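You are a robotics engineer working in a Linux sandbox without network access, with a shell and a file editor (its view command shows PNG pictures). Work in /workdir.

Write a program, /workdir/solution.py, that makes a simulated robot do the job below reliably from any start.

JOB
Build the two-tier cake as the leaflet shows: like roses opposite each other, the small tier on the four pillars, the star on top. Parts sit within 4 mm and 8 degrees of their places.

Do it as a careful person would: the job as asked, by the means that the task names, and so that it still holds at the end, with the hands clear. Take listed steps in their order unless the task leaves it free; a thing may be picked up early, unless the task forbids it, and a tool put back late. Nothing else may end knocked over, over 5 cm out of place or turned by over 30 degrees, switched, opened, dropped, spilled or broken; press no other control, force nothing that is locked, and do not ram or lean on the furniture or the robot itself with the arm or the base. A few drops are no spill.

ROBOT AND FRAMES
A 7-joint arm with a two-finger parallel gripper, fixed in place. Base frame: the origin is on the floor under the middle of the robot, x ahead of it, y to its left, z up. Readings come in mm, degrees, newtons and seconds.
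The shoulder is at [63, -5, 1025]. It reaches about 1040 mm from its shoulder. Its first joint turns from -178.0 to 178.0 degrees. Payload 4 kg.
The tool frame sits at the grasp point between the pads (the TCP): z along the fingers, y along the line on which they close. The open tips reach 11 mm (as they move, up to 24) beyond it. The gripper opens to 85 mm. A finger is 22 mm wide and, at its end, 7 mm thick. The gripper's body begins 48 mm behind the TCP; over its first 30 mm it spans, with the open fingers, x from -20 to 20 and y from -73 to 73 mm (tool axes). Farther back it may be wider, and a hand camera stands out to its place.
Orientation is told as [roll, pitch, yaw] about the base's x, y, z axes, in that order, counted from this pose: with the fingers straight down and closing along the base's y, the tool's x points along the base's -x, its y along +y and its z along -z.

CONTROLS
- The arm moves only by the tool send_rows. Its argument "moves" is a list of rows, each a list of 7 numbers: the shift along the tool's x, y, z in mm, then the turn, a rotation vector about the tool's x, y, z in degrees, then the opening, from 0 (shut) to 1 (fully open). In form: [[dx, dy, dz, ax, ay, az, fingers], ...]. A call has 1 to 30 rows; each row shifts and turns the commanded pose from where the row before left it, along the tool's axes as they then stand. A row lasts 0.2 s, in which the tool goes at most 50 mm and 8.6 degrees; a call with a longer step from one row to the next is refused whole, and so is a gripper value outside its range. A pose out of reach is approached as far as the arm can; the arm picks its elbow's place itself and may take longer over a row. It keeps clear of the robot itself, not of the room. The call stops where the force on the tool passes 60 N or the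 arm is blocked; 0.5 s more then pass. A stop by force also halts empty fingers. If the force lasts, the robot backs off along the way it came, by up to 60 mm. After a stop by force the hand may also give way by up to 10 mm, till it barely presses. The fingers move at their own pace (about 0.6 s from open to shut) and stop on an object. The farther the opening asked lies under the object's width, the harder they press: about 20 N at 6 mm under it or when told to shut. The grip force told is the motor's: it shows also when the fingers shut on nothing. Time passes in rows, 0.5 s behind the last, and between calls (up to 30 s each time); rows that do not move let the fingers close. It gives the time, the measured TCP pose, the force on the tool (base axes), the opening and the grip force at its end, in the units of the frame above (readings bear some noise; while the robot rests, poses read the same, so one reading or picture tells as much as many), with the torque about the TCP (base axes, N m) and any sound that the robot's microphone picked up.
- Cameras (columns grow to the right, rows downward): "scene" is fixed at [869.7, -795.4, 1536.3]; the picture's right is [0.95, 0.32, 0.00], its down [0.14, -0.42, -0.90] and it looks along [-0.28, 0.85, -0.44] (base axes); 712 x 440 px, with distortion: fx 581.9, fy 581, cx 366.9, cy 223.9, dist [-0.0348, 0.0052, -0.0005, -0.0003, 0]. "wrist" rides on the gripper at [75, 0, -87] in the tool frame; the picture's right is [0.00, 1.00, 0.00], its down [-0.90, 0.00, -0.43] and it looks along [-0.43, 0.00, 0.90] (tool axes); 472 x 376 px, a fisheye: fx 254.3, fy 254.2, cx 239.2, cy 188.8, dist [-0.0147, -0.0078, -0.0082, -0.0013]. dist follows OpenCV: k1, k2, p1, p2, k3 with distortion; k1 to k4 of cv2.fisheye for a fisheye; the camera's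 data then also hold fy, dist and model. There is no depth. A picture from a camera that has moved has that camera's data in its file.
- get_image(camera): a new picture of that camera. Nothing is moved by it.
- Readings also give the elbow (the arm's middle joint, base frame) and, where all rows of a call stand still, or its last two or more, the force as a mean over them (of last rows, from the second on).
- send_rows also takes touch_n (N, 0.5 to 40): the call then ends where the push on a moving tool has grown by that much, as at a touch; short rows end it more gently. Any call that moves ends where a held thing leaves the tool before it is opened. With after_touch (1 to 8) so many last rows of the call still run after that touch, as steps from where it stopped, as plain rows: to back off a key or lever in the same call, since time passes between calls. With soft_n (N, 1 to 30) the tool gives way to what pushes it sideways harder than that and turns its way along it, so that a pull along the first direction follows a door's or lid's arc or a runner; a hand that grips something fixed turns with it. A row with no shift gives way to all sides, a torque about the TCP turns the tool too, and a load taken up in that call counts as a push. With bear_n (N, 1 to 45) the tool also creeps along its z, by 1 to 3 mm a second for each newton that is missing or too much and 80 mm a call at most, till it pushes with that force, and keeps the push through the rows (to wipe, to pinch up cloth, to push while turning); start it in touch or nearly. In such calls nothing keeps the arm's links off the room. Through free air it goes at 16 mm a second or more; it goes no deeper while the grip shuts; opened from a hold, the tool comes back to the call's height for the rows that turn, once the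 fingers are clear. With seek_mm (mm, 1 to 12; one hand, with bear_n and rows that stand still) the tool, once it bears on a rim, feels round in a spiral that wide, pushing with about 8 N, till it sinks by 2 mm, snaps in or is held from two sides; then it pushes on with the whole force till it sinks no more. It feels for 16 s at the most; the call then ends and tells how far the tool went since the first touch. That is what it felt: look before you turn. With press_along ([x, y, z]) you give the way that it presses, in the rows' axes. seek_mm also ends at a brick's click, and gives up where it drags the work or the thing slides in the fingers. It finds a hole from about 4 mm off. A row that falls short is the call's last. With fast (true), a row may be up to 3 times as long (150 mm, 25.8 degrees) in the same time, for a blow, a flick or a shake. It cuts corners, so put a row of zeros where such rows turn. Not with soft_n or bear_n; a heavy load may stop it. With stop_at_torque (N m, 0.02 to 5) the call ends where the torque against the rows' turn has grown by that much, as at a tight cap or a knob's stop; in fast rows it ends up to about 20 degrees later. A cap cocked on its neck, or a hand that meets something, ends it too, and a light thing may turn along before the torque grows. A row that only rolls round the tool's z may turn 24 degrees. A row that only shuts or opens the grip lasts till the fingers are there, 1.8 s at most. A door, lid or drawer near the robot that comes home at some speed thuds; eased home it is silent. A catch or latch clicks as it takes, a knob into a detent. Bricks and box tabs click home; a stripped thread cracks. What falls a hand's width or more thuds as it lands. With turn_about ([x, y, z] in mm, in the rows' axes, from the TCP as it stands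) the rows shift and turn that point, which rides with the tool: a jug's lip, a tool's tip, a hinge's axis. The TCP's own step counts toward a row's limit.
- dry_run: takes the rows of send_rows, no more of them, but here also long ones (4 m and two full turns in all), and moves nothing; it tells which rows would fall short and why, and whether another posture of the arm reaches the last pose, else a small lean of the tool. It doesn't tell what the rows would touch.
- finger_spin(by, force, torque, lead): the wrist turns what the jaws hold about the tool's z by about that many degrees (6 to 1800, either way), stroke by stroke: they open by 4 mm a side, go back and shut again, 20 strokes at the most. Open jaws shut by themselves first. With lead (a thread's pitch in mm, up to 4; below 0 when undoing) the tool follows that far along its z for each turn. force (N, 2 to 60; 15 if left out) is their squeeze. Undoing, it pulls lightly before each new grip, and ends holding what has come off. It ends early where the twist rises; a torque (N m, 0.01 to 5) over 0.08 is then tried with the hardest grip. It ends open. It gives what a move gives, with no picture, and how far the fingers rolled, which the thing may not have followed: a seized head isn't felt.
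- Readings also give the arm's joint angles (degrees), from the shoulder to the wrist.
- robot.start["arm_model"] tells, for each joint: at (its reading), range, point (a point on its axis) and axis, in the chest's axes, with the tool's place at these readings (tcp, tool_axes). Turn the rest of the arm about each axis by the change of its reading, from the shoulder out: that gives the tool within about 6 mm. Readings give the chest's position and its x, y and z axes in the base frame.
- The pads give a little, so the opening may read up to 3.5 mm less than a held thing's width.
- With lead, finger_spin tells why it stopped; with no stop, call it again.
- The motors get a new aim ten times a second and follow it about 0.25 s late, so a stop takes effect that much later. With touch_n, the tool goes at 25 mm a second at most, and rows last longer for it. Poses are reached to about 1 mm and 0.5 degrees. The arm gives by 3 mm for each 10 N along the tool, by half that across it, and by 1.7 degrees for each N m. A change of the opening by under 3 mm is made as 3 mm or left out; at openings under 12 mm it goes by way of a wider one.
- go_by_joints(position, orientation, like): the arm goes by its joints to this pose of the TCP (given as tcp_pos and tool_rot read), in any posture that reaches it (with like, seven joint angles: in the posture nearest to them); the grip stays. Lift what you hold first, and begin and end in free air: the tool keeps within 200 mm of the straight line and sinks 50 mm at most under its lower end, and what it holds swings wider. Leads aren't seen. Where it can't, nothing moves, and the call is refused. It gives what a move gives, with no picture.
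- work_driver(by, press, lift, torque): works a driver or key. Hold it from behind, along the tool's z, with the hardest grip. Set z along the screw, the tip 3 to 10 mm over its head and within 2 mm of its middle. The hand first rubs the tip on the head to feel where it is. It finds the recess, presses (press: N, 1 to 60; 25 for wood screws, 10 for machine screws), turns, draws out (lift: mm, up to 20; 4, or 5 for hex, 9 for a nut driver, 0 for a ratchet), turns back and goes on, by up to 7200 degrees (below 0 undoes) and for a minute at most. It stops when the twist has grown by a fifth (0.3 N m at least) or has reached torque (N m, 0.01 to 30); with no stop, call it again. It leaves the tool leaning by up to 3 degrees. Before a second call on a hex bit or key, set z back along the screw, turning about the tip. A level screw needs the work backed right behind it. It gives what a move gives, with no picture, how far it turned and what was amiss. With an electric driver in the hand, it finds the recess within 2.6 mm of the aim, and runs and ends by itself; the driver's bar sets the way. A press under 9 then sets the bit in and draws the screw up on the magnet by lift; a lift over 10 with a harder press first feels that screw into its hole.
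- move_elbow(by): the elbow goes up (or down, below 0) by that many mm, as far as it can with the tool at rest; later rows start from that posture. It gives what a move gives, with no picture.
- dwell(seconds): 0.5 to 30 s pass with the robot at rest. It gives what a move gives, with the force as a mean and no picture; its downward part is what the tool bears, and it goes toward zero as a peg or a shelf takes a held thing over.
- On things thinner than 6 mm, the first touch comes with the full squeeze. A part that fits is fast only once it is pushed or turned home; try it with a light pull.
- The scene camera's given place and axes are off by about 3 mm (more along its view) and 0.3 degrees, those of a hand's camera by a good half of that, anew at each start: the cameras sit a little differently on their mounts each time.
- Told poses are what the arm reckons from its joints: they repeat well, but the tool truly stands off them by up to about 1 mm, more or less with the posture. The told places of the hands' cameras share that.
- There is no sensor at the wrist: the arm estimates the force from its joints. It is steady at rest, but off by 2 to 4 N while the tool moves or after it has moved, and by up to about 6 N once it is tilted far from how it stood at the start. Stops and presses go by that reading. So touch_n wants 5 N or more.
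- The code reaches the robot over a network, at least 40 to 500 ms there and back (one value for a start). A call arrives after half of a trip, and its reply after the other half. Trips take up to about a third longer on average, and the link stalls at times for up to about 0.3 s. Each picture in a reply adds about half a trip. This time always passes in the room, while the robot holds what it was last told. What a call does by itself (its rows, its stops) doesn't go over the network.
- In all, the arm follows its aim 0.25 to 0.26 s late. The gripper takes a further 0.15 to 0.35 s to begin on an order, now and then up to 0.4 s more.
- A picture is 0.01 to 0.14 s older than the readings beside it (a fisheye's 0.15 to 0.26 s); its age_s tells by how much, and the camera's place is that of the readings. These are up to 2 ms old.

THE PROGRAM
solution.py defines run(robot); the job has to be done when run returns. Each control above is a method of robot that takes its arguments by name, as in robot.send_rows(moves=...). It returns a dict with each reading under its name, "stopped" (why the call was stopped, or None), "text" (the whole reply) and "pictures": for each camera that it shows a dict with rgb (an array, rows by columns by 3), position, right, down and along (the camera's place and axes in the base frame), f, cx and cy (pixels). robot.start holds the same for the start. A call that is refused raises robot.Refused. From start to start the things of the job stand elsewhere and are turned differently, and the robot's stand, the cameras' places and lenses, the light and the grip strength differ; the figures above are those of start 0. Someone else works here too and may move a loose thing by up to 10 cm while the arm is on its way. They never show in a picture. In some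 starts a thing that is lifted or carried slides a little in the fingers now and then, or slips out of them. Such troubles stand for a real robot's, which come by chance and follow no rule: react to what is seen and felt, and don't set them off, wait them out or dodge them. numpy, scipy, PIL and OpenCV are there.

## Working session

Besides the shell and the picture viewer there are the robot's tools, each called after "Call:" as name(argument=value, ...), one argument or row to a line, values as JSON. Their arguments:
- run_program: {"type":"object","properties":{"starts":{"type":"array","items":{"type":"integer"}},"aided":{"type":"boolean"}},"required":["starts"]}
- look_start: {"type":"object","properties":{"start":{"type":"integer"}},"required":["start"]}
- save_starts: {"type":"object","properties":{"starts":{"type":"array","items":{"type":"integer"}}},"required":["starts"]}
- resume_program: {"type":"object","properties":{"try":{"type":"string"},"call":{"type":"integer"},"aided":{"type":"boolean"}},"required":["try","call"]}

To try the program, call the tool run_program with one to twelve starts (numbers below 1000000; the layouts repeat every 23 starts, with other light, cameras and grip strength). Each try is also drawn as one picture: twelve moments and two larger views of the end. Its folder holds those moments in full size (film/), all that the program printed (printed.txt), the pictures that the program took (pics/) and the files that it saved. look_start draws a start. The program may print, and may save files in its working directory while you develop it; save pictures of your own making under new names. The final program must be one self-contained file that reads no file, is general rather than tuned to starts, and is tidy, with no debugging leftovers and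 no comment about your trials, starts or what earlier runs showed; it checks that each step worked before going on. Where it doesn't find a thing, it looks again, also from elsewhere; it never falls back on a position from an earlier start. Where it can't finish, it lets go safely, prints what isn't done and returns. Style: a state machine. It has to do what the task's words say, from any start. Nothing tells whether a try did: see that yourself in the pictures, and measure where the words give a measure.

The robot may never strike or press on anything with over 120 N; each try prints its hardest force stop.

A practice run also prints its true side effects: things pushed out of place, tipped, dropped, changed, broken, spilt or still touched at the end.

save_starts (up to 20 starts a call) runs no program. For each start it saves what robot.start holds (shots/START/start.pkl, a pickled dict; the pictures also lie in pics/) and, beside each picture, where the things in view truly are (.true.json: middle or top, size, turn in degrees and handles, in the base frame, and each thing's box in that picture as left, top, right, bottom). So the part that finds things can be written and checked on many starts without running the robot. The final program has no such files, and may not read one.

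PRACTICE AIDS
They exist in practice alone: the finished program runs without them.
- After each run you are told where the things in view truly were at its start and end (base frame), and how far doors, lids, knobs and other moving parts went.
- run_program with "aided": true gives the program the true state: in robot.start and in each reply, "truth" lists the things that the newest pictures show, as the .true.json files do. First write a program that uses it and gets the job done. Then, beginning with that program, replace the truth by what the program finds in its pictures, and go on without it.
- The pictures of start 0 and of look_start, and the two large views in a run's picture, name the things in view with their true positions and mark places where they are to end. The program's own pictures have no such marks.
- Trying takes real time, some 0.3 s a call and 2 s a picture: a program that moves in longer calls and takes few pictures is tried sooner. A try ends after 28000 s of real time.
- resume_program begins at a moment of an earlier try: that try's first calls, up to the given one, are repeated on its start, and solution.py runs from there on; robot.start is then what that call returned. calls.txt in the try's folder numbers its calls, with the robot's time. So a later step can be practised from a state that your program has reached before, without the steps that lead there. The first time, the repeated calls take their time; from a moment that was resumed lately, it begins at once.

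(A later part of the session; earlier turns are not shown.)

```bash
cd /workdir; grep -v choose runs/051_start67/notes.txt | cut -c1-170 | sed -n 8,75p; cat t40.py | head -20
```

```text
back pink rose/pick c88 v19-20 cpu1 t149.9 hold [-3.  0. 19.] ax [0.47, 0.0, 0.88] w 25.7
      tilt 0.8 hole [-0.1 -0.1 -0. ]
      depth 20.0
      stem 0.16
back pink rose/insert c97 v20-22 cpu1 t164.2 
      seated [ 0.   0.  -0.2]
back pink rose/check c105 v22-23 cpu0 t167.8 
left yellow rose/find c108 v23-26 cpu1 t185.3 [62.6 33.7 13.3] tilt 72
      cost 16.5
left yellow rose/pick c121 v26-27 cpu18 t215.5 
      left yellow rose: the fingers shut to 16.5 mm
left yellow rose/recover c128 v27-27 cpu0 t220.4 
left yellow rose/find c131 v27-30 cpu1 t237.1 [68.7 32.1 13.3] tilt 72
      cost 16.9
left yellow rose/pick c144 v30-30 cpu17 t262.2 
      left yellow rose: no clear way to the next pose
left yellow rose/recover c148 v30-30 cpu0 t263.9 
left yellow rose/find c149 v30-33 cpu1 t281.6 [68.2 32.6 13.3] tilt 70
      cost 13.2
left yellow rose/pick c162 v33-33 cpu22 t309.6 
      left yellow rose: no clear way to the next pose
left yellow rose/recover c166 v33-33 cpu0 t311.6 
left yellow rose/find c167 v33-36 cpu1 t326.1 [68.4 32.  13.3] tilt 70
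      cost 16.7
         call 186 stopped in row 11: the force on the tool changed by as much as was ask [] [-3.7, 0.4, 2.8]
left yellow rose/pick c180 v36-37 cpu22 t361.5 
      left yellow rose: the fingers shut to 16.5 mm
left yellow rose/recover c188 v37-37 cpu0 t366.4 
left yellow rose/find c191 v37-40 cpu1 t383.0 [72.8 32.6 13.3] tilt 70
left yellow rose/pick c204 v40-40 cpu19 t383.0 
left yellow rose/push c204 v40-41 cpu0 t417.6 
left yellow rose/find c213 v41-44 cpu1 t435.1 [85.8 31.3 13.3] tilt 71
left yellow rose/pick c226 v44-44 cpu19 t435.1 
      left yellow rose: the part can not be reached
left yellow rose/recover c226 v44-44 cpu0 t456.5 
left yellow rose/find c227 v44-47 cpu1 t473.2 [145.  173.3  13.3] tilt 92
      cost 5.2
left yellow rose/pick c240 v47-48 cpu11 t500.5 hold [-27.    0.   14.8] ax [0.97, 0.0, 0.26] w 5.1
         call 251 stopped in row 10: the held thing left the tool; the commanded pose is [] [-1.3, -0.2, 1.8]
left yellow rose/lay c249 v48-48 cpu1 t504.2 hold [-27.    0.   14.8] ax [0.97, 0.0, 0.26] w 0.0
      left yellow rose: the arm did not arrive (stopped in row 10: the held thing left the tool; the commanded pose is now the measured one)
left yellow rose/recover c251 v48-48 cpu0 t505.5 
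left yellow rose/find c252 v48-55 cpu2 t540.7 [86.8 30.5 13.3] tilt 74
      cost 10.0
left yellow rose/pick c281 v55-56 cpu20 t577.5 hold [-31.9   0.   12.5] ax [0.97, 0.0, 0.26] w 5.1
left yellow rose/lay c290 v56-56 cpu3 t577.5 hold [-31.9   0.   12.5] ax [0.97, 0.0, 0.26] w 5.1
      left yellow rose: no clear way up
left yellow rose/recover c290 v56-56 cpu3 t583.8 hold [-31.9   0.   12.5] ax [0.97, 0.0, 0.26] w 5.1
left yellow rose/lay c292 v56-56 cpu3 t583.8 hold [-31.9   0.   12.5] ax [0.97, 0.0, 0.26] w 5.1
      left yellow rose: no clear way up
left yellow rose/recover c292 v56-56 cpu2 t592.4 hold [-31.9   0.   12.5] ax [0.97, 0.0, 0.26] w 5.1
         dry: would fall short: row 1, 2, 3, 4, 5, 6, 8, 11 (row 1: joint 4 at its end (1 is at the shoulder); short by 3.0 mm and 0.0 degrees; another posture of the arm
         dry: would fall short: row 2, 3 (row 2: joint 4 at its end (1 is at the shoulder); short by 8.0 mm and 1.0 degrees; another posture of the arm reaches the last p
         call 297  ['out of reach, approached as far as the arm can: row 1 (row 1: joint 4 at its end (1 is at the shoulder); short by 10.0 mm and 0.0 degrees)'] [-0.5, -
left yellow rose/lay c294 v56-56 cpu2 t598.0 hold [-31.9   0.   12.5] ax [0.97, 0.0, 0.26] w 5.1
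      left yellow rose: no clear way up
         call 299  ['out of reach, approached as far as the arm can: row 1 (row 1: joint 4 at its end (1 is at the shoulder); short by 3.0 mm and 0.0 degrees)'] [0.3, -0.
left yellow rose/recover c297 v56-56 cpu3 t600.1 hold [-31.9   0.   12.5] ax [0.97, 0.0, 0.26] w 5.1
         dry: would fall short: row 1, 2, 3, 4, 5, 6, 8 (row 1: joint 4 at its end (1 is at the shoulder); short by 6.0 mm and 0.0 degrees; another posture of the arm rea
         dry: would fall short: row 1, 2, 3, 4 (row 1: joint 4 at its end (1 is at the shoulder); short by 5.0 mm and 0.0 degrees; another posture of the arm reaches the 
         call 302  ['out of reach, approached as far as the arm can: row 1 (row 1: joint 4 at its end (1 is at the shoulder); short by 12.0 mm and 0.0 degrees)'] [-0.7, -
left yellow rose/lay c299 v56-56 cpu2 t606.4 hold [-31.9   0.   12.5] ax [0.97, 0.0, 0.26] w 5.1
      left yellow rose: no clear way up
         call 304  ['out of reach, approached as far as the arm can: row 1 (row 1: joint 4 at its end (1 is at the shoulder); short by 3.0 mm and 0.0 degrees)'] [-0.3, 0.
left yellow rose/recover c302 v56-56 cpu3 t608.6 hold [-31.9   0.   12.5] ax [0.97, 0.0, 0.26] w 5.1
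         dry: would fall short: row 2, 3 (row 2: joint 4 at its end (1 is at the shoulder); short by 29.0 mm and 1.0 degrees; another posture of the arm reaches the last 
         call 306  ['out of reach, approached as far as the arm can: row 1 (row 1: joint 4 at its end (1 is at the shoulder); short by 12.0 mm and 0.0 degrees)'] [-0.6, 0
left yellow rose/lay c304 v56-56 cpu1 t614.0 hold [-31.9   0.   12.5] ax [0.97, 0.0, 0.26] w 5.1
from offline import *
import sys
ims=[];lab=[]
for a in sys.argv[1:]:
    run,ids=a.split(':'); V=views(run)
    for i in map(int,ids.split(',')):
        v=V[i]; g=v.tool.times(v.hold); r=held_rose(v,g)
        t=min([t for t in v.truth if 'rose' in t['name']],key=lambda t:length(np.array(t['centre'])-g.p))
        print(run,i,'truth',t['centre'],t['tilt'],'guess',g.p,g.axis.round(2).tolist())
        im=cv2.resize(bgr(v),None,fx=5,fy=5,interpolation=cv2.INTER_CUBIC)
        if r is not None:
            print('   fit',r.p,r.axis.round(2).tolist(),'tip',r.apply(40*Z),'mid',r.apply(15.5*Z),'local',v.tool.local(r.p))
            im=draw(v,r.apply(np.outer(np.arange(10,41,5),Z)),5,(255,0,0),im)
            im=draw(v,r.apply(ring(13,24)+9.5*Z),5,(255,255,0),im)
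        c=(v.project(g.apply(22*Z))+.5)*5
        ims.append(cv2.getRectSubPix(im,(360,560),(float(c[0]),float(c[1])))); lab.append(run[4:]+' %d'%i)
sheet(ims,cols=4,labels=lab)
```

```bash
cd /workdir && ls && wc -l src/*.py && cat mk.sh mkfinal.sh && cat src/a_head.py src/d_arm.py
```

```text
__pycache__
cal.pkl
camlib.py
dev
e1.py
ed.py
explib.py
fake.py
kin0.py
lib.py
mk.sh
mkfinal.sh
mont.py
mv.py
o1.txt
o2.txt
offline.py
pics
runs
shots
sol_046.py
solution.py
src
src_034
src_035
src_042
src_046
start0
sv.py
t1.py
t10.py
t11.py
t12.py
t13.py
t14.py
t15.py
t16.py
t17.py
t2.py
t20.py
t21.py
t22.py
t23.py
t24.py
t25.py
t26.py
t27.py
t28.py
t29.py
t3.py
t30.py
t31.py
t32.py
t33.py
t34.py
t35.py
t4.py
t40.py
t41.py
t42.py
t43.py
t44.py
t45.py
t46.py
t47.py
t48.py
t49.py
t5.py
t50.py
t51.py
t6.py
t7.py
t8.py
t9.py
tools_view.py
tr.py
v
   182 src/a_head.py
    82 src/b_cam.py
   207 src/c_model.py
   119 src/d_arm.py
   262 src/e_see.py
   372 src/f_parts.py
   582 src/g_plan.py
   728 src/h_job.py
     2 src/z_run.py
  2536 total
#!/bin/bash
# usage: mk.sh [extra files]  -> solution.py (and lib.py for offline use)
cd /workdir; cat src/[a-w]_*.py > lib.py; cat lib.py "$@" > solution.py; python3 -m py_compile solution.py
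#!/bin/bash
cd /workdir; cat src/[a-w]_*.py src/z_run.py | grep -v '^ *note(' > solution.py; python3 -m py_compile solution.py
"""Builds the two-tier cake of the leaflet: roses, pillars, small tier, star.

Lengths are in mm, angles in degrees, places in the robot's base frame unless noted.
"""
import enum
import functools
import itertools
from collections import namedtuple

import cv2
import numpy as np
from scipy import ndimage
from scipy.optimize import least_squares
from scipy.spatial.transform import Rotation

# --------------------------------------------------------------------------------------
# Dimensions of the kit and of the hand
# --------------------------------------------------------------------------------------
COUNTER_HEIGHT = 850.0          # nominal; measured anew from the large tier
CAKE_HEIGHT, CAKE_RADIUS, BOARD_RADIUS = 82.0, 101.0, 125.0
ROSE_HOLES = [(78.0, 0), (0, 78.0), (-78.0, 0), (0, -78.0)]
PILLAR_HOLES = [(46.7, 46.7), (-46.7, 46.7), (-46.7, -46.7), (46.7, -46.7)]
ROSE_HOLE, PILLAR_HOLE, PLATE_HOLE, STAR_HOLE = 6.9, 12.1, 10.3, 7.5    # diameters

# The bench frame has its origin on the counter under the star's socket in the rack,
# x along the rack, away from the cakes, and y towards the wall.
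RACK_HEIGHT, SOCKET_DEPTH = 30.0, 25.0
RACK_OUTLINE = (-130.0, 130.0, -82.0, 21.0)
RACK_ROSE_SOCKETS = [(-90.0, -60.0), (-30.0, -60.0), (30.0, -60.0), (90.0, -60.0)]
RACK_PILLAR_SOCKETS = [(-112.0, 0), (-60.0, 0), (60.0, 0), (112.0, 0)]
COUNTER_FRONT, COUNTER_END = -124.0, -665.0
SEARCH_SPOTS = [(150, -50), (20, -50), (-110, -50), (-110, 80), (20, 80), (150, 80), (150, 210),
                (20, 210), (-110, 210), (-240, 100), (-240, -30), (-370, -30), (-370, 100)]
LEAFLET_WIDTH, LEAFLET_LENGTH, LEAFLET_LEAN = 420.0, 303.0, 29.0

# A part's own origin is the point by which it is gripped; its axis runs to its tip.
ROSE_TIP, ROSE_BASE, ROSE_MIDDLE, ROSE_TOP, ROSE_RADIUS = 40.0, 9.5, 1.5, -9.0, 13.0
PILLAR_TIP, PILLAR_BASE, PILLAR_CAP, PILLAR_TOP, PILLAR_RADIUS = 106.0, 36.0, -12.0, -24.0, 11.0
STAR_TIP, STAR_RADIUS, STAR_NOTCH, STAR_THICKNESS = 72.0, 26.0, 11.0, 6.0
PLATE_RADIUS, PLATE_THICKNESS, STAND_HEIGHT, STAND_RADIUS = 82.0, 4.0, 45.0, 36.0
TIER_RADIUS, TIER_HEIGHT = 50.0, 52.0

FULL_OPENING, FINGER_WIDTH = 85.0, 22.0
SPARE_OPENING = 11.0            # how much wider than a part the fingers come and go
APPROACH, HOVER = 45.0, 20.0    # the last straight way to a part; a tip's height over its hole
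MAST, MAST_RADIUS, LINK_RADIUS = np.array([-61.0, 174.0]), 30.0, 52.0    # on the robot's stand

X, Y, Z = np.eye(3)
FINGERS_DOWN = np.diag([-1.0, 1.0, -1.0])


class Trouble(Exception):
    """A step did not work; the state machine decides how to go on."""


# --------------------------------------------------------------------------------------
# Geometry
# --------------------------------------------------------------------------------------
def unit(v):
    v = np.asarray(v, float)
    return v / np.maximum(np.linalg.norm(v, axis=-1, keepdims=True), 1e-9)


def length(v):
    return np.linalg.norm(v, axis=-1)


def dot(a, b):
    return np.sum(a * b, axis=-1)


def sin(angle):
    return np.sin(np.radians(angle))


def cos(angle):
    return np.cos(np.radians(angle))


def angle_between(a, b):
    return np.degrees(np.arccos(np.clip(dot(unit(a), unit(b)), -1, 1)))


def heading(angle):
    """The level direction at that angle from the base's x."""
    return np.stack([cos(angle), sin(angle), np.zeros_like(angle, float)], -1)


def bearing(v):
    return np.degrees(np.arctan2(v[..., 1], v[..., 0]))


def wrap(angle, period=360.0):
    return (angle + period / 2) % period - period / 2


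def turn(axis, angle):
    return Rotation.from_rotvec(unit(axis) * np.asarray(angle, float)[..., None],
                                degrees=True).as_matrix()


def axes(z, x):
    """The rotation with that z axis whose x axis is nearest to x."""
    z = unit(z)
    x = unit(x - z * dot(x, z)[..., None])
    z = np.broadcast_to(z, x.shape)
    return np.stack([x, np.cross(z, x), z], -1)


def tilting(start, end):
    """The shortest rotation that takes the direction start to end."""
    return turn(np.cross(start, end) + 1e-9 * X, angle_between(start, end))


def to_segment(point, start, end):
    share = np.clip(dot(point - start, end - start) / (dot(end - start, end - start) + 1e-9), 0, 1)
    return length(start + share[..., None] * (end - start) - point)


def ring(radius, count=24):
    return radius * heading(np.arange(count) * 360.0 / count)


def flat(points):
    """Points of a plane as points in space."""
    return np.pad(np.asarray(points, float), ((0, 0), (0, 1)))


class Pose(namedtuple("Pose", "p R")):
    """A place and a rotation."""

    def apply(self, points):
        return np.asarray(points, float) @ self.R.T + self.p

    def local(self, points):
        return (np.asarray(points, float) - self.p) @ self.R

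    def times(self, other):
        return Pose(self.apply(other.p), self.R @ other.R)

    def inverse(self):
        return Pose(-self.p @ self.R, self.R.T)

    def shifted(self, by):
        return Pose(self.p + by, self.R)

    def turned(self, axis, angle, about):
        rotation = turn(axis, angle)
        return Pose(about + rotation @ (self.p - about), rotation @ self.R)

    def gap(self, other):
        """Distance and angle to another pose."""
        angle = Rotation.from_matrix(self.R.T @ other.R).magnitude()
        return length(other.p - self.p), np.degrees(angle)

    @property
    def yaw(self):
        return bearing(self.R[:, 0])

    @property
    def axis(self):
        return self.R[:, 2]


def level_pose(x, y, z, yaw):
    return Pose(np.array([x, y, z], float), turn(Z, yaw))


def stacked(poses):
    return np.array([pose.p for pose in poses]), np.array([pose.R for pose in poses])


def line(start, goal, step=8.0, swing=4.0):
    """Poses along the straight way from start (left out) to goal."""
    distance, angle = start.gap(goal)
    count = int(max(1, np.ceil(distance / step), np.ceil(angle / swing)))
    shares = np.arange(1, count + 1)[:, None] / count
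    whole = Rotation.from_matrix(start.R.T @ goal.R).as_rotvec()
    rotations = start.R @ Rotation.from_rotvec(shares * whole).as_matrix()
    return [Pose(p, R) for p, R in zip(start.p + shares * (goal.p - start.p), rotations)]


# --------------------------------------------------------------------------------------
# Moving the arm
# --------------------------------------------------------------------------------------
class Arm:
    """The robot in absolute poses: pose is the measured one, aim the commanded one."""

    def __init__(self, robot):
        self.robot = robot
        self.kinematics = Kinematics(robot.start)
        self.mount = np.zeros(6)
        self.read(robot.start)
        self.aim = self.pose
        self.asked = min(self.opening, FULL_OPENING)
        self.camera = self.pose.inverse().times(
            View(robot.start["pictures"]["wrist"], self.pose, self.opening, self.mount).told)

    def read(self, reply):
        rotation = Rotation.from_euler("xyz", reply["tool_rot"], degrees=True).as_matrix()
        self.pose = Pose(np.array(reply["tcp_pos"], float), rotation @ FINGERS_DOWN)
        self.opening, self.squeeze = reply["grip_width"], reply["grip_force"]
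        self.force = np.array(reply["ft_force"], float)
        self.joints = np.array(reply["joint angles"], float)
        self.stopped = reply.get("stopped")

    def rows(self, path):
        result = []
        for before, after in zip([self.aim] + path, path):
            step = before.inverse().times(after)
            swing = Rotation.from_matrix(step.R).as_rotvec(degrees=True)
            result.append([float(v) for v in (*step.p, *swing, self.asked / FULL_OPENING)])
        return result

    def follow(self, path, **guard):
        """Goes through the poses, a row each. False if the arm was stopped or fell short."""
        path = path + path[-1:]
        for first in range(0, len(path), 30):
            piece = path[first:first + 30]
            self.read(self.robot.send_rows(moves=self.rows(piece), **guard))
            self.aim = piece[-1]
            distance, angle = self.pose.gap(self.aim)
            if self.stopped or distance > 6 or angle > 3:
                self.aim = self.pose
                return False
        return True

    def straight(self, goal, step=20.0, swing=6.0, **guard):
        return self.follow(line(self.aim, goal, step, swing), **guard)

    def feel(self, path, force):
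        """Follows the path slowly. False if the tool bears on something before it is through."""
        unloaded = self.force
        for _ in range(6):
            if self.follow(path, touch_n=force):
                return True
            path = path[np.argmin([length(pose.p - self.aim.p) for pose in path]) + 1:]
            if not path or length(path[-1].p - self.aim.p) < 2.5:
                return True
            if ("held thing left" in (self.stopped or "")
                    or (unloaded - self.force) @ unit(path[0].p - self.aim.p) > 0.6 * force + 2):
                break
        return False

    def glide(self, path, step=45.0, swing=8.0):
        """Follows a finely sampled path with a soft start and end."""
        gaps = np.array([a.gap(b) for a, b in zip([self.aim] + path, path)])
        effort = np.r_[0, np.cumsum(np.maximum(gaps[:, 0] / step, gaps[:, 1] / swing) + 1e-6)]
        count = int(np.ceil(effort[-1])) + 3
        speeds = np.minimum(np.minimum(np.arange(1, count + 1), np.arange(count, 0, -1)) / 3, 1)
        poses, result = [self.aim] + path, []
        for mark in np.interp(np.cumsum(speeds) / speeds.sum() * effort[-1], effort,
                              np.arange(len(poses))):
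            index = min(int(mark), len(path) - 1)
            step_between = poses[index].inverse().times(poses[index + 1])
            share = mark - index
            swing_between = Rotation.from_matrix(step_between.R).as_rotvec()
            result.append(poses[index].times(Pose(
                share * step_between.p, Rotation.from_rotvec(share * swing_between).as_matrix())))
        return self.follow(result)

    def reaches(self, path):
        """Asks the robot whether it can follow the path from its present posture."""
        picks = np.unique(np.linspace(0, len(path) - 1, min(len(path), 28)).round().astype(int))
        reply = self.robot.dry_run(moves=self.rows([path[i] for i in picks]))
        return "fall short" not in reply["text"]

    def jump(self, goal, like):
        """Changes the posture; for free air only."""
        orientation = Rotation.from_matrix(goal.R @ FINGERS_DOWN).as_euler("xyz", degrees=True)
        try:
            self.read(self.robot.go_by_joints(position=goal.p.tolist(),
                                              orientation=orientation.tolist(),
                                              like=[float(angle) for angle in like]))
        except self.robot.Refused:
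            return False
        arrived = not self.stopped and self.pose.gap(goal)[0] < 6
        self.aim = goal if arrived else self.pose
        return arrived

    def hop(self, joints):
        return self.jump(Pose(*self.kinematics.tools(joints)), joints)

    def grip(self, opening):
        self.asked = float(np.clip(opening, 0, FULL_OPENING))
        self.read(self.robot.send_rows(moves=self.rows([self.aim])))
        if self.stopped:
            self.aim = self.pose

    def rest(self):
        self.read(self.robot.dwell(seconds=0.5))

    def look(self):
        """A picture from the wrist, once the arm has come to rest."""
        self.rest()
        picture = self.robot.get_image(camera="wrist")["pictures"]["wrist"]
        view = View(picture, self.pose, self.opening, self.mount)
        view.tool = view.told.times(self.camera.inverse())
        return view
```

```bash
cd /workdir && cat src/g_plan.py
```

```text
# --------------------------------------------------------------------------------------
# The parts and the room
# --------------------------------------------------------------------------------------
class Kind:
    """A sort of part. Round pieces (start, end, radius) along its axis enclose it."""

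    def __init__(self, pieces, shape=None, sockets=()):
        self.pieces, self.shape, self.sockets, self.tip = pieces, shape, sockets, pieces[-1][1]
        self.rolls = np.arange(0.0, 360.0, 180.0 if shape is STAR_SHAPE else 5.0)
        self.spheres = np.pad(np.concatenate([
            ring(radius, 12 if radius < 30 else 36) + along * Z for start, end, radius in pieces
            for along in np.linspace(start, end, 2 + int((end - start) / 15))]), ((0, 0), (0, 1)))

    def solids(self, pose):
        if self is STAR:
            return [Box(pose, (-STAR_RADIUS, STAR_RADIUS), (-6, 6), (-STAR_RADIUS - 3, STAR_TIP))]
        return [Cylinder(pose.p, pose.axis, radius, start, end)
                for start, end, radius in self.pieces]


ROSE = Kind([(ROSE_TOP, ROSE_BASE, ROSE_RADIUS), (ROSE_BASE, ROSE_TIP, 2.5)], None,
            RACK_ROSE_SOCKETS)
PILLAR = Kind([(PILLAR_TOP, PILLAR_CAP, 4.0), (PILLAR_CAP, PILLAR_BASE, PILLAR_RADIUS),
               (PILLAR_BASE, PILLAR_TIP, 5.5)], PILLAR_SHAPE, RACK_PILLAR_SOCKETS)
STAR = Kind([(-STAR_RADIUS, STAR_RADIUS, STAR_RADIUS), (STAR_RADIUS, STAR_TIP, 2.5)], STAR_SHAPE,
            [(0.0, 0.0)])
TIER = Kind([(0.0, PLATE_THICKNESS, PLATE_RADIUS), (PLATE_THICKNESS, TIER_HEIGHT, TIER_RADIUS + 3)])
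SEATED = {ROSE: ROSE_TIP - ROSE_BASE, PILLAR: PILLAR_TIP - PILLAR_BASE, STAR: 47.0}   # tips' depths


class Load(namedtuple("Load", "kind hold width opening cost")):
    """A part in the hand: its pose in the tool frame, its width between the pads, and the
    opening with which the fingers come and go."""

    def squared(self):
        """The load once the pads have turned a rose that they met a little askew."""
        axis = self.hold.axis
        rotation = tilting(axis, axis * [1, 0, 1]) if abs(axis[1]) < sin(50) else np.eye(3)
        return self._replace(hold=Pose(self.hold.p, rotation @ self.hold.R))


def loads(kind, width, slants, depths, offsets=(0,), along=0.0, skew=0.0, spare=SPARE_OPENING):
    """Ways to hold a part by the point that far along its axis, skew to the pads by that angle.

    Slants (from the fingers to the axis) and depths (beyond the TCP) come with their costs."""
    return [Load(kind, Pose(np.array([offset, 0.0, depth]), turn(Z, skew) @ turn(Y, slant))
                 .times(Pose(-along * Z, np.eye(3))), width, width + spare,
                 slants[slant] + depths[depth] + abs(offset) / 10)
            for slant, depth, offset in itertools.product(slants, depths, offsets)]


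# For inserting, a part is held so that the wrist camera sees its tip. Any hold will do for
# laying it down somewhere better: by the head's sides, by the stem, or by the head's ends.
ANY_SLANT = {side * slant: abs(slant - 90) / 60 for side in (-1, 1) for slant in range(30, 166, 15)}
STEEP_SLANT = {side * slant: abs(slant - 90) / 30 for side in (-1, 1) for slant in (72, 90, 108)}
TO_INSERT = {
    ROSE: loads(ROSE, 26.0, {20: 0.0, 28: 0.1, 12: 0.3, 36: 0.7}, {15: 0.0, 19: 0.5}, (0, -3)),
    PILLAR: loads(PILLAR, 22.0, {0: 0.0, 12: 0.5}, {0: 0.0, 8: 0.5}),
    STAR: loads(STAR, STAR_THICKNESS, {0: 0.0, 12: 0.7, 24: 1.5, 36: 2.5},
                {16: 0.0, 6: 0.6, -4: 1.4}),
}
TO_LAY = {
    ROSE: loads(ROSE, 26.0, ANY_SLANT, {16: 0.0, 20: 0.6, 23: 1.5})
    + loads(ROSE, 5.0, ANY_SLANT, {16: 1.5, 19: 1.8, 22: 2.5}, (0, -6, 6), 28.0, spare=7.5)
    + loads(ROSE, 5.0, ANY_SLANT, {18: 3.0, 21: 3.5}, (0, -7, 7), 33.0, spare=7.5)
    + [load for skew in (-25, 25)
       for load in loads(ROSE, 5.0, STEEP_SLANT, {18: 3.5, 21: 4.0}, (0,), 28.0, skew, 17.0)]
    + [load for side in (-1, 1) for skew, width, depth, cost in (
        (25, 27, 19, 2.1), (45, 27, 19, 2.6), (70, 23, 28, 7.5), (90, 20, 28, 6.0))
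       for load in loads(ROSE, width, STEEP_SLANT, {depth: cost}, (0, -5, 5), skew=side * skew)],
}


# The small tier bears little squeeze, so its plate is only wedged: it lies on the lower
# fingertip and levers against the upper pad. While the fingers close in, the lower one tips the
# plate about the stand's far edge. Stages: opening, plate's tilt, hand's pitch.
WEDGE_STAGES = [(66.0, -2.0, 0.0), (50.0, 3.0, 0.0), (36.0, 4.0, 2.0), (24.0, 5.5, 4.0),
                (13.0, 6.5, 7.0), (13.0, 10.0, 3.0)]
WEDGE_REACH, WEDGE_GAP, WEDGE_TILT, RELEASE = 53.0, 7.5, 13.0, (24.0, -1.2)
TIER_LIFT, TIER_HOVER = 25.0, 22.0
LEAST_SQUEEZE, MOST_SQUEEZE, MOST_DROOP = 7.5, 14.0, 20.0

# Joint angles by way of which the folded arm passes the mast and reaches out behind it.
ROUND_THE_MAST = [[60, -20, 0, 95, 0, 100, 90], [60, -50, 0, 95, 0, 110, 90],
                  [165, -50, 0, 95, 0, 110, 90], [168, -15, 0, 95, 0, 95, 90],
                  [168, 25, 20, 100, 40, 70, 20], [165, 45, 45, 110, 60, 75, -50]]


class Wedge(namedtuple("Wedge", "angle offset side")):
    """A hold on the plate from that angle in the tier's frame, that far off the tier's middle."""

    @property
    def overhang(self):
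        """How far the fingertip's nearest point passes the tier's middle."""
        return self.offset - np.clip(self.offset, -FINGER_WIDTH / 2, FINGER_WIDTH / 2)

    def way(self, tier):
        """From the point that bears the plate to the tier's middle."""
        return -tier.R @ heading(self.angle - np.degrees(np.arcsin(self.overhang / WEDGE_REACH)))

    def tipped(self, tier, tilt):
        """The level tier, raised on the hand's side about the far edge of its stand."""
        way = self.way(tier)
        return tier.turned(np.cross(Z, way), tilt, tier.p + STAND_RADIUS * way)

    def tool(self, tier, opening, tilt, pitch=0.0):
        """The tool pose whose lower fingertip bears the tipped plate."""
        tipped, pitched = self.tipped(tier, tilt), turn(np.cross(Z, self.way(tier)), pitch)
        forward, up = -pitched @ tier.R @ heading(np.float64(self.angle)), pitched @ Z
        left = np.cross(up, forward)
        tip = tipped.p - WEDGE_REACH * self.way(tipped) + (self.offset - self.overhang) * left
        return Pose(tip - finger_tip(opening) * forward + opening / 2 * up,
                    axes(forward, self.side * left))

    def load(self):
        """The tier as it is likely to hang in this hold."""
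        tier, droop = Pose(np.zeros(3), np.eye(3)), np.interp(abs(self.offset), [12, 45], [13, 9])
        hold = self.tool(tier, WEDGE_GAP, droop).inverse().times(self.tipped(tier, droop))
        return Load(TIER, hold, WEDGE_GAP, RELEASE[0], 0.0)


# A way to carry the small tier to its seat, its pose on the pillars. The arm takes its posture at
# the gate (joint angles); the ways lead from there to the plate, on with it, and back from it.
Carry = namedtuple("Carry", "kinematics wedge seat gate way_in way_over way_out")


def perched(seat, axis):
    """The tier tilted to that axis, with its lowest hole on its pillar's peg."""
    holes, rotation = flat(PILLAR_HOLES) + PLATE_THICKNESS / 2 * Z, tilting(Z, axis) @ seat.R
    low = holes[(holes @ rotation[2]).argmin()]
    return Pose(seat.apply(low) - rotation @ low + PILLAR_RADIUS * length(axis[:2]) * Z, rotation)


def perching_tool(seat, hold, tool):
    """The tool pose, turned from the given one only about z, that perches the held tier."""
    tier = tool.times(hold)
    yaw = seat.yaw - bearing(tilting(tier.axis, Z) @ tier.R[:, 0])
    return perched(seat, turn(Z, yaw) @ tier.axis).times(hold.inverse())


def lift(grasp, load):
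    """The way up with the load: out of its socket, or else back the way the fingers came."""
    standing = grasp.times(load.hold).axis[2] < -0.8
    if standing or grasp.axis[2] > -0.7:
        return (HOVER + max(SOCKET_DEPTH, standing * SEATED[load.kind])) * Z
    return -APPROACH * grasp.axis


def around(part, hold, rolls):
    """The tool poses that hold the part in that way, rolled about the part's axis."""
    return [Pose(part.p, part.R @ roll).times(hold.inverse()) for roll in turn(Z, rolls)]


def upright(kind, tip, across=X):
    """The pose of a part that stands with its tip there."""
    return Pose(tip + kind.tip * Z, axes(-Z, across))


def in_sockets(kind, bench):
    """The poses in which parts of that kind stand in the rack."""
    return [upright(kind, bench.apply([x, y, RACK_HEIGHT - SOCKET_DEPTH]), bench.R[:, 0])
            for x, y in kind.sockets]


def sits_well(part, seat):
    distance, angle = part.gap(seat)
    return distance < 3.8 and angle < 6


def fixtures(bench):
    """The furniture and the fixed things that stand by the rack."""
    left, right, front, back = RACK_OUTLINE
    far = 2000.0
    return {
        "counter": [Box(bench, (COUNTER_END, far), (COUNTER_FRONT, far), (-far, 0))],
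        "rack": [Box(bench, (left, right), (front, back), (0, RACK_HEIGHT))],
        "side table": [Box(bench, (-far, COUNTER_END + 15), (-270, far), (-far, -20))],
        "shelf": [Box(bench, (COUNTER_END - 100, far), (425, far), (0, 315))],
        "fountain kit": [Box(bench, (161, 212), (-79, 77), (0, 10)),
                         Cylinder(bench.apply([184, -48, 0]), Z, 14, 0, 152),
                         Cylinder(bench.apply([184, 42, 0]), Z, 27, 0, 156),
                         Cylinder(bench.apply([332, 12, 0]), Z, 95, 0, 45),
                         Box(bench, (440, far), (COUNTER_FRONT, far), (0, 200)),
                         Box(bench, (280, far), (205, far), (0, 290))],
    }


def cake_solids(cake):
    return [Cylinder(cake.p, Z, CAKE_RADIUS + 2, -CAKE_HEIGHT, 1),
            Cylinder(cake.p, Z, BOARD_RADIUS, -CAKE_HEIGHT, 14 - CAKE_HEIGHT)]


def leaflet_solids(face):
    half = LEAFLET_WIDTH / 2 + 6
    return [Box(face, (-half, half), (0, LEAFLET_LENGTH + 6), (-120, 4))]


# --------------------------------------------------------------------------------------
# Planning
# --------------------------------------------------------------------------------------
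def evolve(costs, start, spread, rounds=12):
    """A random search from start for the parameters with the least cost."""
    random, best = np.random.default_rng(0), start[None]
    for index in range(rounds):
        trials = np.concatenate([best, best.mean(0) + 0.85 ** index
                                 * random.normal(scale=spread, size=(24,) + start.shape)])
        best = trials[np.argsort(costs(trials))[:4]]
    return best[0]


def wanted_gaps(places, ends):
    """How clear of things a way should stay, given the gaps at its two ends."""
    return np.minimum(18, np.minimum(ends[0] - 2 + 0.2 * length(places - places[0]),
                                     ends[1] - 2 + 0.2 * length(places - places[-1])))


class Planner:
    """Chooses poses and ways that are in reach and clear of things: {name: solids}."""

    def __init__(self, arm):
        self.arm, self.kinematics, self.things = arm, arm.kinematics, {}

    def gaps(self, poses, opening, load=None, ignored=()):
        """For each tool pose, how far the hand and its load stay from everything."""
        spheres = hand_spheres(opening)
        if load is not None:
            held = load.kind.spheres.copy()
            held[:, :3] = load.hold.apply(held[:, :3])
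            spheres = np.vstack([spheres, held])
        solids = [solid for name, solids in self.things.items() if name not in ignored
                  for solid in solids]
        return clearance(solids, *stacked(poses), spheres)

    def room(self, points, ignored):
        """How far each point is from the nearest thing."""
        return np.min([solid.distance(points) for name, solids in self.things.items()
                       if name not in ignored for solid in solids], axis=0)

    def in_sight(self, eye, points, name):
        """Which points of the thing of that name no other thing hides from the eye."""
        rays = points[:, None] + (eye - points)[:, None] * np.linspace(0.05, 1, 40)[:, None]
        return self.room(rays, [name]).min(1) > 1

    def costs(self, options, opening, least, ample, load=None, ignored=()):
        """The cost of each option, a list of tool poses: inf if too tight or out of reach.

        The fingertips may brush the counter."""
        count = len(options[0])
        poses = [pose for option in options for pose in option]
        result = self.kinematics.strain(poses).reshape(-1, count).max(1)
        tightness = np.zeros(len(options))
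        loose = [name for name in self.things if name not in ("counter", "rack", *ignored)]
        for (names, enough, limit), stage in itertools.product(
                ((["counter"], least + 3, least - 2.5), (["rack"], least + 3, least - 0.5),
                 (loose, ample, least)), range(count)):
            alive = np.flatnonzero(np.isfinite(result))
            if len(alive):
                gaps = self.gaps([options[i][stage] for i in alive], opening, load,
                                 [name for name in self.things if name not in names])
                tightness[alive] = np.maximum(tightness[alive], (enough - gaps) / (enough - least))
                result[alive[gaps < limit]] = np.inf
        return result + 3 * np.minimum(tightness, 1 + tightness / 8) ** 2

    def detours(self, poses):
        """The cost of the wrist's turn from where it is to each pose."""
        joints = self.kinematics.solve(*stacked([self.arm.aim] + poses))[0]
        return np.abs(joints[1:] - joints[0])[:, 4:].max(1) / 180

    def viewpoint(self, eye, target, load=None):
        """A tool pose from which the camera, at or near eye, shows the target well; or None."""
        rows = {-0.25: 0.0, -0.05: 0.1, -0.45: 0.3}
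        choices = list(itertools.product(rows, np.arange(0.0, 360.0, 20.0)))
        for rise, pull in ((0, 0), (30, 0), (0, 50), (60, 0), (0, 100), (110, 0), (40, 150)):
            place = eye + rise * Z - pull * self.kinematics.outward(eye)
            poses = [Pose(place, axes(target - place, heading(roll)) @ axes([0, row, 1], X).T)
                     .times(self.arm.camera.inverse()) for row, roll in choices]
            costs = self.costs([[pose] for pose in poses], self.arm.opening, 20, 35, load)
            costs += self.detours(poses) + [rows[row] for row, _ in choices]
            if costs.min() < 4:
                return poses[costs.argmin()]
        return None

    def ways(self, start, goal):
        """Curves from start to goal, the most direct first."""
        joints = self.kinematics.solve(*stacked([start, goal]))[0]
        distance = length(goal.p - start.p)
        inward = -self.kinematics.outward((start.p + goal.p) / 2)
        for rise, pull, (early, late) in itertools.product(
                (0, 50, 110, 180, 270), (0, 110, -110), ((0, 1), (0.25, 0.75), (0.5, 1), (0, 0.5))):
            count = int(8 + (distance + 2 * rise) / 12 + np.abs(joints[1] - joints[0]).max() / 4)
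< truncated lines 291-336 >
...      if path is None or not arm.reaches(path):
            self.reset_posture(load)
            path = self.route(arm.aim, goal, load)
            if path is None or not arm.reaches(path):
                return False
        if not arm.glide(path):
            raise Trouble(f"the arm did not arrive ({arm.stopped})")
        return True

    def reset_posture(self, load):
        arm, home = self.arm, self.home()
        path = self.route(arm.aim, home, load)
        if path is None or not arm.reaches(path):
            path = self.route(arm.aim, Pose(home.p, arm.aim.R), load)
        if path is None or not (arm.glide(path) or arm.pose.p[2] > home.p[2] - 40):
            raise Trouble("no clear way up")
        arm.jump(home, self.kinematics.solve(*stacked([home]))[0][0])

    def pick_options(self, name, parts, load, rolls):
        """The tool poses that take the part, at any of its poses, in that way; and their costs."""
        grasps = [grasp for part in parts for grasp in around(part, load.hold, rolls)]
        options = [[grasp.shifted(share * way)
                    for way in (-APPROACH * grasp.axis, lift(grasp, load))
                    for share in (0.4, 1.0)] + [grasp] for grasp in grasps]
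        return grasps, load.cost + self.costs(options, load.opening, 2, 12, ignored=[name])

    def insert_options(self, load, hole, depth, across):
        """The tool poses that hold the load with its tip in the hole's mouth, and their costs."""
        tools = around(upright(load.kind, hole, across), load.hold, load.kind.rolls)
        options = [[tool.shifted(-depth * Z), tool.shifted(-depth * Z - 30 * tool.axis),
                    tool.shifted(HOVER * Z), tool.shifted(1.7 * HOVER * Z)] for tool in tools]
        return tools, self.costs(options, load.opening, 4, 14)

    def resting_places(self, name, kind, bench):
        """(cost, pose) wherever the part could lie free, the best to take it from first."""
        others = [solid for key, solids in self.things.items() for solid in solids
                  if key not in (name, "counter", "rack")]
        height = kind.pieces[0][2] + 1.5
        spots = [(x, -52, RACK_HEIGHT + height) for x in range(-100, 101, 25)]
        spots += [(x, y, height) for x in range(-110, 111, 55) for y in (90, 130, 170)]
        parts = [Pose(bench.apply(spot), axes(heading(bench.yaw + angle), Z))
                 for spot in spots for angle in np.arange(0.0, 360.0, 22.5)]
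        free = np.minimum(clearance(others, *stacked(parts), kind.spheres), 12 + 9 * clearance(
            self.things["rack"], *stacked(parts), kind.spheres))
        parts = [part for part, gap in zip(parts, free) if gap > 14]
        again = np.min([self.pick_options(name, parts, load, np.array([0.0, 180.0]))[1]
                        .reshape(-1, 2).min(1) for load in TO_INSERT[kind]], axis=0)
        costs = np.minimum(again, 6.0) + (np.maximum(45 - free[free > 14], 0) / 20) ** 2
        return [(costs[i], parts[i]) for i in np.argsort(costs)]

    def lay_options(self, name, load, places):
        """The tool poses that lay the load at one of these resting places, and their costs."""
        tools, costs = self.pick_options(name, [part for _, part in places],
                                         load._replace(cost=0.0), np.array([0.0, 180.0]))
        return tools, costs + np.repeat([cost for cost, _ in places], 2)

    def plan_pick(self, name, part, choices, onward):
        """The cheapest (cost, tool pose, load), counting the cost onward(load); or None."""
        best = (np.inf, None, None)
        for load in sorted(choices, key=lambda load: load.cost):
            if load.cost >= best[0]:
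                break
            rolls = load.kind.rolls
            rolls = rolls[stacked(around(part, load.hold, rolls))[1][:, 2, 2] < -0.1]
            if not len(rolls):
                continue
            grasps, costs = self.pick_options(name, [part], load, rolls)
            costs += self.detours(grasps) / 3
            if costs.min() < best[0]:
                total = costs.min() + onward(load.squared())
                best = min(best, (total, grasps[costs.argmin()], load), key=lambda plan: plan[0])
        return best if np.isfinite(best[0]) else None

    def openness(self, heads, name):
        """How much room the hand would have over a rose's head at each place, from 0 to 3."""
        rooms = self.room(heads[..., None, :] + np.outer([0, 50, 100], Z), [name, "counter"])
        return np.minimum(rooms / [40, 70, 90], 1).sum(-1)

    def shifts(self, name, rose):
        """The level shifts that would bring a lying rose into the open, the best first."""
        counter = self.things["counter"][0]
        ways = heading(counter.frame.yaw + np.arange(0.0, 360.0, 15.0))
        shifts = np.concatenate([far * ways for far in np.arange(25.0, 120.0, 5.0)])
        track = rose.p + np.linspace(0, 1, 12)[:, None, None] * shifts
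        room = self.room(track, [name, "counter"])
        gains = self.openness(track[-1], name) - self.openness(rose.p, name)
        inland = (counter.half - np.abs(counter.frame.local(track[-1])))[:, :2].min(1)
        rolling = np.abs(np.cross(unit(shifts), rose.axis)[:, 2])
        usable = ((room.min(0) > np.minimum(room[0], ROSE_RADIUS) - 1.5) & (gains > 0.3)
                  & (inland > 22 + 25 * rolling))
        return shifts[usable][np.argsort((length(shifts) / 40 - gains)[usable])]

    def pushes(self, name, rose, shift, trials):
        """For each trial: the tool pose behind the rose, its stroke, its cost and its spare room.

        A trial holds the fingertips' place behind, beside and over the rose's foot, and the
        hand's two tilts and its roll."""
        way, foot = unit(shift), rose.p - self.things["counter"][0].distance(rose.p) * Z
        tips = foot + np.clip(trials[:, :3], (20, -7, 4), (65, 7, 14)) @ [-way, np.cross(Z, way), Z]
        rotations = (turn(flat(trials[:, 3:5]), length(trials[:, 3:5])) @ turn(Z, trials[:, 5])
                     @ FINGERS_DOWN)
        places = tips - finger_tip(0) * rotations[..., 2]
        free = clearance(self.things[name], places, rotations, hand_spheres(0))
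        strokes = shift + np.outer(free, way)
        stages = [(places - back * rotations[..., 2], ()) for back in (0, 20, APPROACH)]
        stages += [(places + share * strokes, [name]) for share in (0.25, 0.5, 0.75, 1.0)]
        spare = np.array([self.gaps(list(map(Pose, stage, rotations)), 0, ignored=ignored) - 1.5
                          for stage, ignored in stages]
                         + [self.kinematics.margins(stage, rotations) for stage, _ in stages[::2]])
        costs = (np.logaddexp(0, 2 - spare) ** 2).sum(0)
        return list(map(Pose, places, rotations)), strokes, costs, spare.min(0)

    def plan_push(self, name, rose):
        """The tool pose and stroke by which the shut fingers push a rose into the open; or None."""
        random, tried = np.random.default_rng(0), []
        for shift in self.shifts(name, rose):
            if all(angle_between(shift, other) > 20 for other in tried):
                tried.append(shift)
                pushes = functools.partial(self.pushes, name, rose, shift)
                trials = random.uniform((25, -7, 6, -50, -50, 0), (60, 7, 14, 50, 50, 360),
                                        (300, 6))
                found = [evolve(lambda trials: pushes(trials)[2], start, [10, 4, 3, 15, 15, 25])
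                         for start in trials[np.argsort(pushes(trials)[2])[:2]]]
                for tool, stroke, _, spare in zip(*pushes(np.array(found))):
                    if spare > 0:
                        return tool, stroke
        return None

    def level_route(self, kinematics, start, goal, opening, load=None):
        """The roomiest way that is found for a hand that turns only about z on it, or None."""
        ends = self.gaps([start, goal], opening, load)
        whole = Rotation.from_matrix(start.R.T @ goal.R).as_rotvec()

        def curve(bends, count):
            t = (1 - cos(np.linspace(0, 180, count)))[:, None] / 2
            shares = np.hstack([4 * t * (1 - t) ** 3, 6 * (t - t * t) ** 2, 4 * t ** 3 * (1 - t)])
            places = start.p + t * (goal.p - start.p) + shares @ bends[:, :3]
            rotations = (turn(Z, shares @ bends[:, 3]) @ start.R
                         @ Rotation.from_rotvec(t * whole).as_matrix())
            path = list(map(Pose, places, rotations))
            margins = kinematics.margins(places, rotations)
            spare = self.gaps(path, opening, load) - wanted_gaps(places, ends)
            cost = (np.mean(np.logaddexp(0, 4 - margins) ** 2 + np.logaddexp(0, 2 - spare) ** 2)
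                    + length(np.diff(places, axis=0)).sum() / 150 + np.abs(bends[:, 3]).sum() / 100)
            return cost, path[1:] if margins.min() > 0 and spare.min() > 0 else None

        random, spread = np.random.default_rng(0), np.array([60.0, 60.0, 60.0, 12.0])
        best = [(np.inf, np.array([[0, 0, 70.0, 0]] * 3))]
        for index in range(14):
            middle = np.mean([bends for _, bends in best], axis=0)
            trials = [middle, *(middle + spread * 0.85 ** index * random.normal(size=(24, 3, 4)))]
            best = sorted(best + [(curve(bends, 24)[0], bends) for bends in trials],
                          key=lambda entry: entry[0])[:4]
            path = curve(best[0][1], 80)[1] if index > 3 else None
            if path is not None:
                return path
        return None

    def tolls(self, kinematics, poses, opening):
        """What the tightness of each level pose near the plate costs: inf if it can't be taken."""
        margins = kinematics.margins(*stacked(poses))
        tolls = np.where(margins > 0.5, 7 * np.exp(-np.maximum(margins, 0) / 3), np.inf)
        for ignored, weight in ((["small tier"], 0.0), (["small tier", "counter", "stand"], 4.0)):
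            alive = np.flatnonzero(np.isfinite(tolls))
            if len(alive):
                gaps = self.gaps([poses[i] for i in alive], opening, ignored=ignored)
                tolls[alive] += weight * np.exp(-np.maximum(gaps, 0) / 3)
                tolls[alive[gaps <= 1.5]] = np.inf
        return tolls

    def beside_plate(self, kinematics, tool, opening, tier, way):
        """The pose from which the fingers slide level, about along way, to the tool pose."""
        column, best = Cylinder(tier.p, Z, PLATE_RADIUS, -15, 40), (np.inf, None)
        for angle in (0, -25, 25, -50, 50, -70, 70):
            path = [tool.shifted(-far * turn(Z, angle) @ way) for far in np.arange(5.0, 80.0, 5.0)]
            out = clearance([column], *stacked(path), hand_spheres(opening)) > 5
            path = path[:out.argmax() + 1]
            toll = self.tolls(kinematics, path + [path[-1].shifted(30 * Z)], opening).max()
            if out.any() and toll + abs(angle) / 100 < best[0]:
                best = toll + abs(angle) / 100, path[-1]
        return best[1]

    def gate(self, kinematics, tool):
        """The joint angles for a pose high above the tool's, where there is room to spare."""
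        poses = [Pose(np.array([tool.p[0] + x, tool.p[1] + y, COUNTER_HEIGHT + z]), tool.R)
                 for x, y, z in itertools.product((0, -70, 70, 140), (0, -70, 70), (310, 370))]
        joints, costs = kinematics.solve(*stacked(poses))
        costs += length(stacked(poses)[0] - tool.p) / 200
        costs += 9 * (self.gaps(poses, FULL_OPENING) < 50)
        return joints[costs.argmin()]

    def with_tier(self, tier):
        """A planner for the room with the small tier standing there, or in the hand (None)."""
        other = Planner(self.arm)
        other.things = {**self.things, "small tier": TIER.solids(tier) if tier else []}
        return other

    def way_over(self, kinematics, start, seat, load):
        """The way of the held tier to over its seat, or None."""
        hover = perching_tool(seat, load.hold, start).shifted(TIER_HOVER * Z)
        if np.isinf(self.tolls(kinematics, [start, hover], load.width).max()):
            return None
        return self.with_tier(None).level_route(kinematics, start, hover, load.width, load)

    def carry(self, kinematics, wedge, tier, seat):
        """The carry with that wedge, or None if one of its ways is not found."""
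        wide = WEDGE_STAGES[0][0]
        entry, end = wedge.tool(tier, *WEDGE_STAGES[0]), wedge.tool(seat, *RELEASE)
        before = self.beside_plate(kinematics, entry, wide, tier, wedge.way(tier))
        after = self.beside_plate(kinematics, end, RELEASE[0], seat, end.axis)
        held = [wedge.tool(tier, *stage) for stage in WEDGE_STAGES[4:] + [(WEDGE_GAP, WEDGE_TILT)]]
        if before is None or after is None or np.isinf(self.tolls(kinematics, held, 13.0).max()):
            return None
        gate = self.gate(kinematics, before)
        top = Pose(*kinematics.tools(gate))
        over = self.way_over(kinematics, held[-1].shifted(TIER_LIFT * Z), seat, wedge.load())
        way_in = over and self.with_tier(tier).level_route(kinematics, top, before, wide)
        way_out = way_in and self.with_tier(seat).level_route(kinematics, after, top, RELEASE[0])
        return way_out and Carry(kinematics, wedge, seat, gate, way_in, over, [after] + way_out)

    def carries(self, postures, tier, seat):
        """Yields ways to carry the small tier to its seat, the best first and no two much alike."""
        wedges = [Wedge(angle, offset * sign, side) for angle in np.arange(0.0, 360.0, 3.0)
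                  for offset in (3, 11, 19, 27, 36, 45, 53) for sign in (-1, 1) for side in (-1, 1)]
        entries = [wedge.tool(tier, *WEDGE_STAGES[0]) for wedge in wedges]
        seats = [nearest_quarter(seat, tier.yaw + angle) for angle in (0, -90, 90)]
        drafts = []
        for kinematics, goal in itertools.product(postures, seats):
            tolls = self.tolls(kinematics, entries, WEDGE_STAGES[0][0])
            usable = [wedge for wedge, toll in zip(wedges, tolls) if np.isfinite(toll)]
            if usable:
                ends = [wedge.tool(goal, *RELEASE) for wedge in usable]
                costs = (tolls[np.isfinite(tolls)] + self.tolls(kinematics, ends, RELEASE[0])
                         + 0.5 * kinematics.behind + abs(wrap(goal.yaw - tier.yaw)) / 120)
                drafts += [(cost + (wedge.offset / 30) ** 2, kinematics, wedge, goal)
                           for cost, wedge in zip(costs, usable) if np.isfinite(cost)]
        tried = []
        for _, kinematics, wedge, goal in sorted(drafts, key=lambda draft: draft[0]):
            mark = np.array([wedge.angle / 5, wedge.offset / 12, wedge.side, kinematics.behind * 2,
                             goal.yaw])
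            if all(np.abs(mark - other).max() > 1 for other in tried):
                tried.append(mark)
                carry = self.carry(kinematics, wedge, tier, goal)
                if carry is not None:
                    yield carry
```

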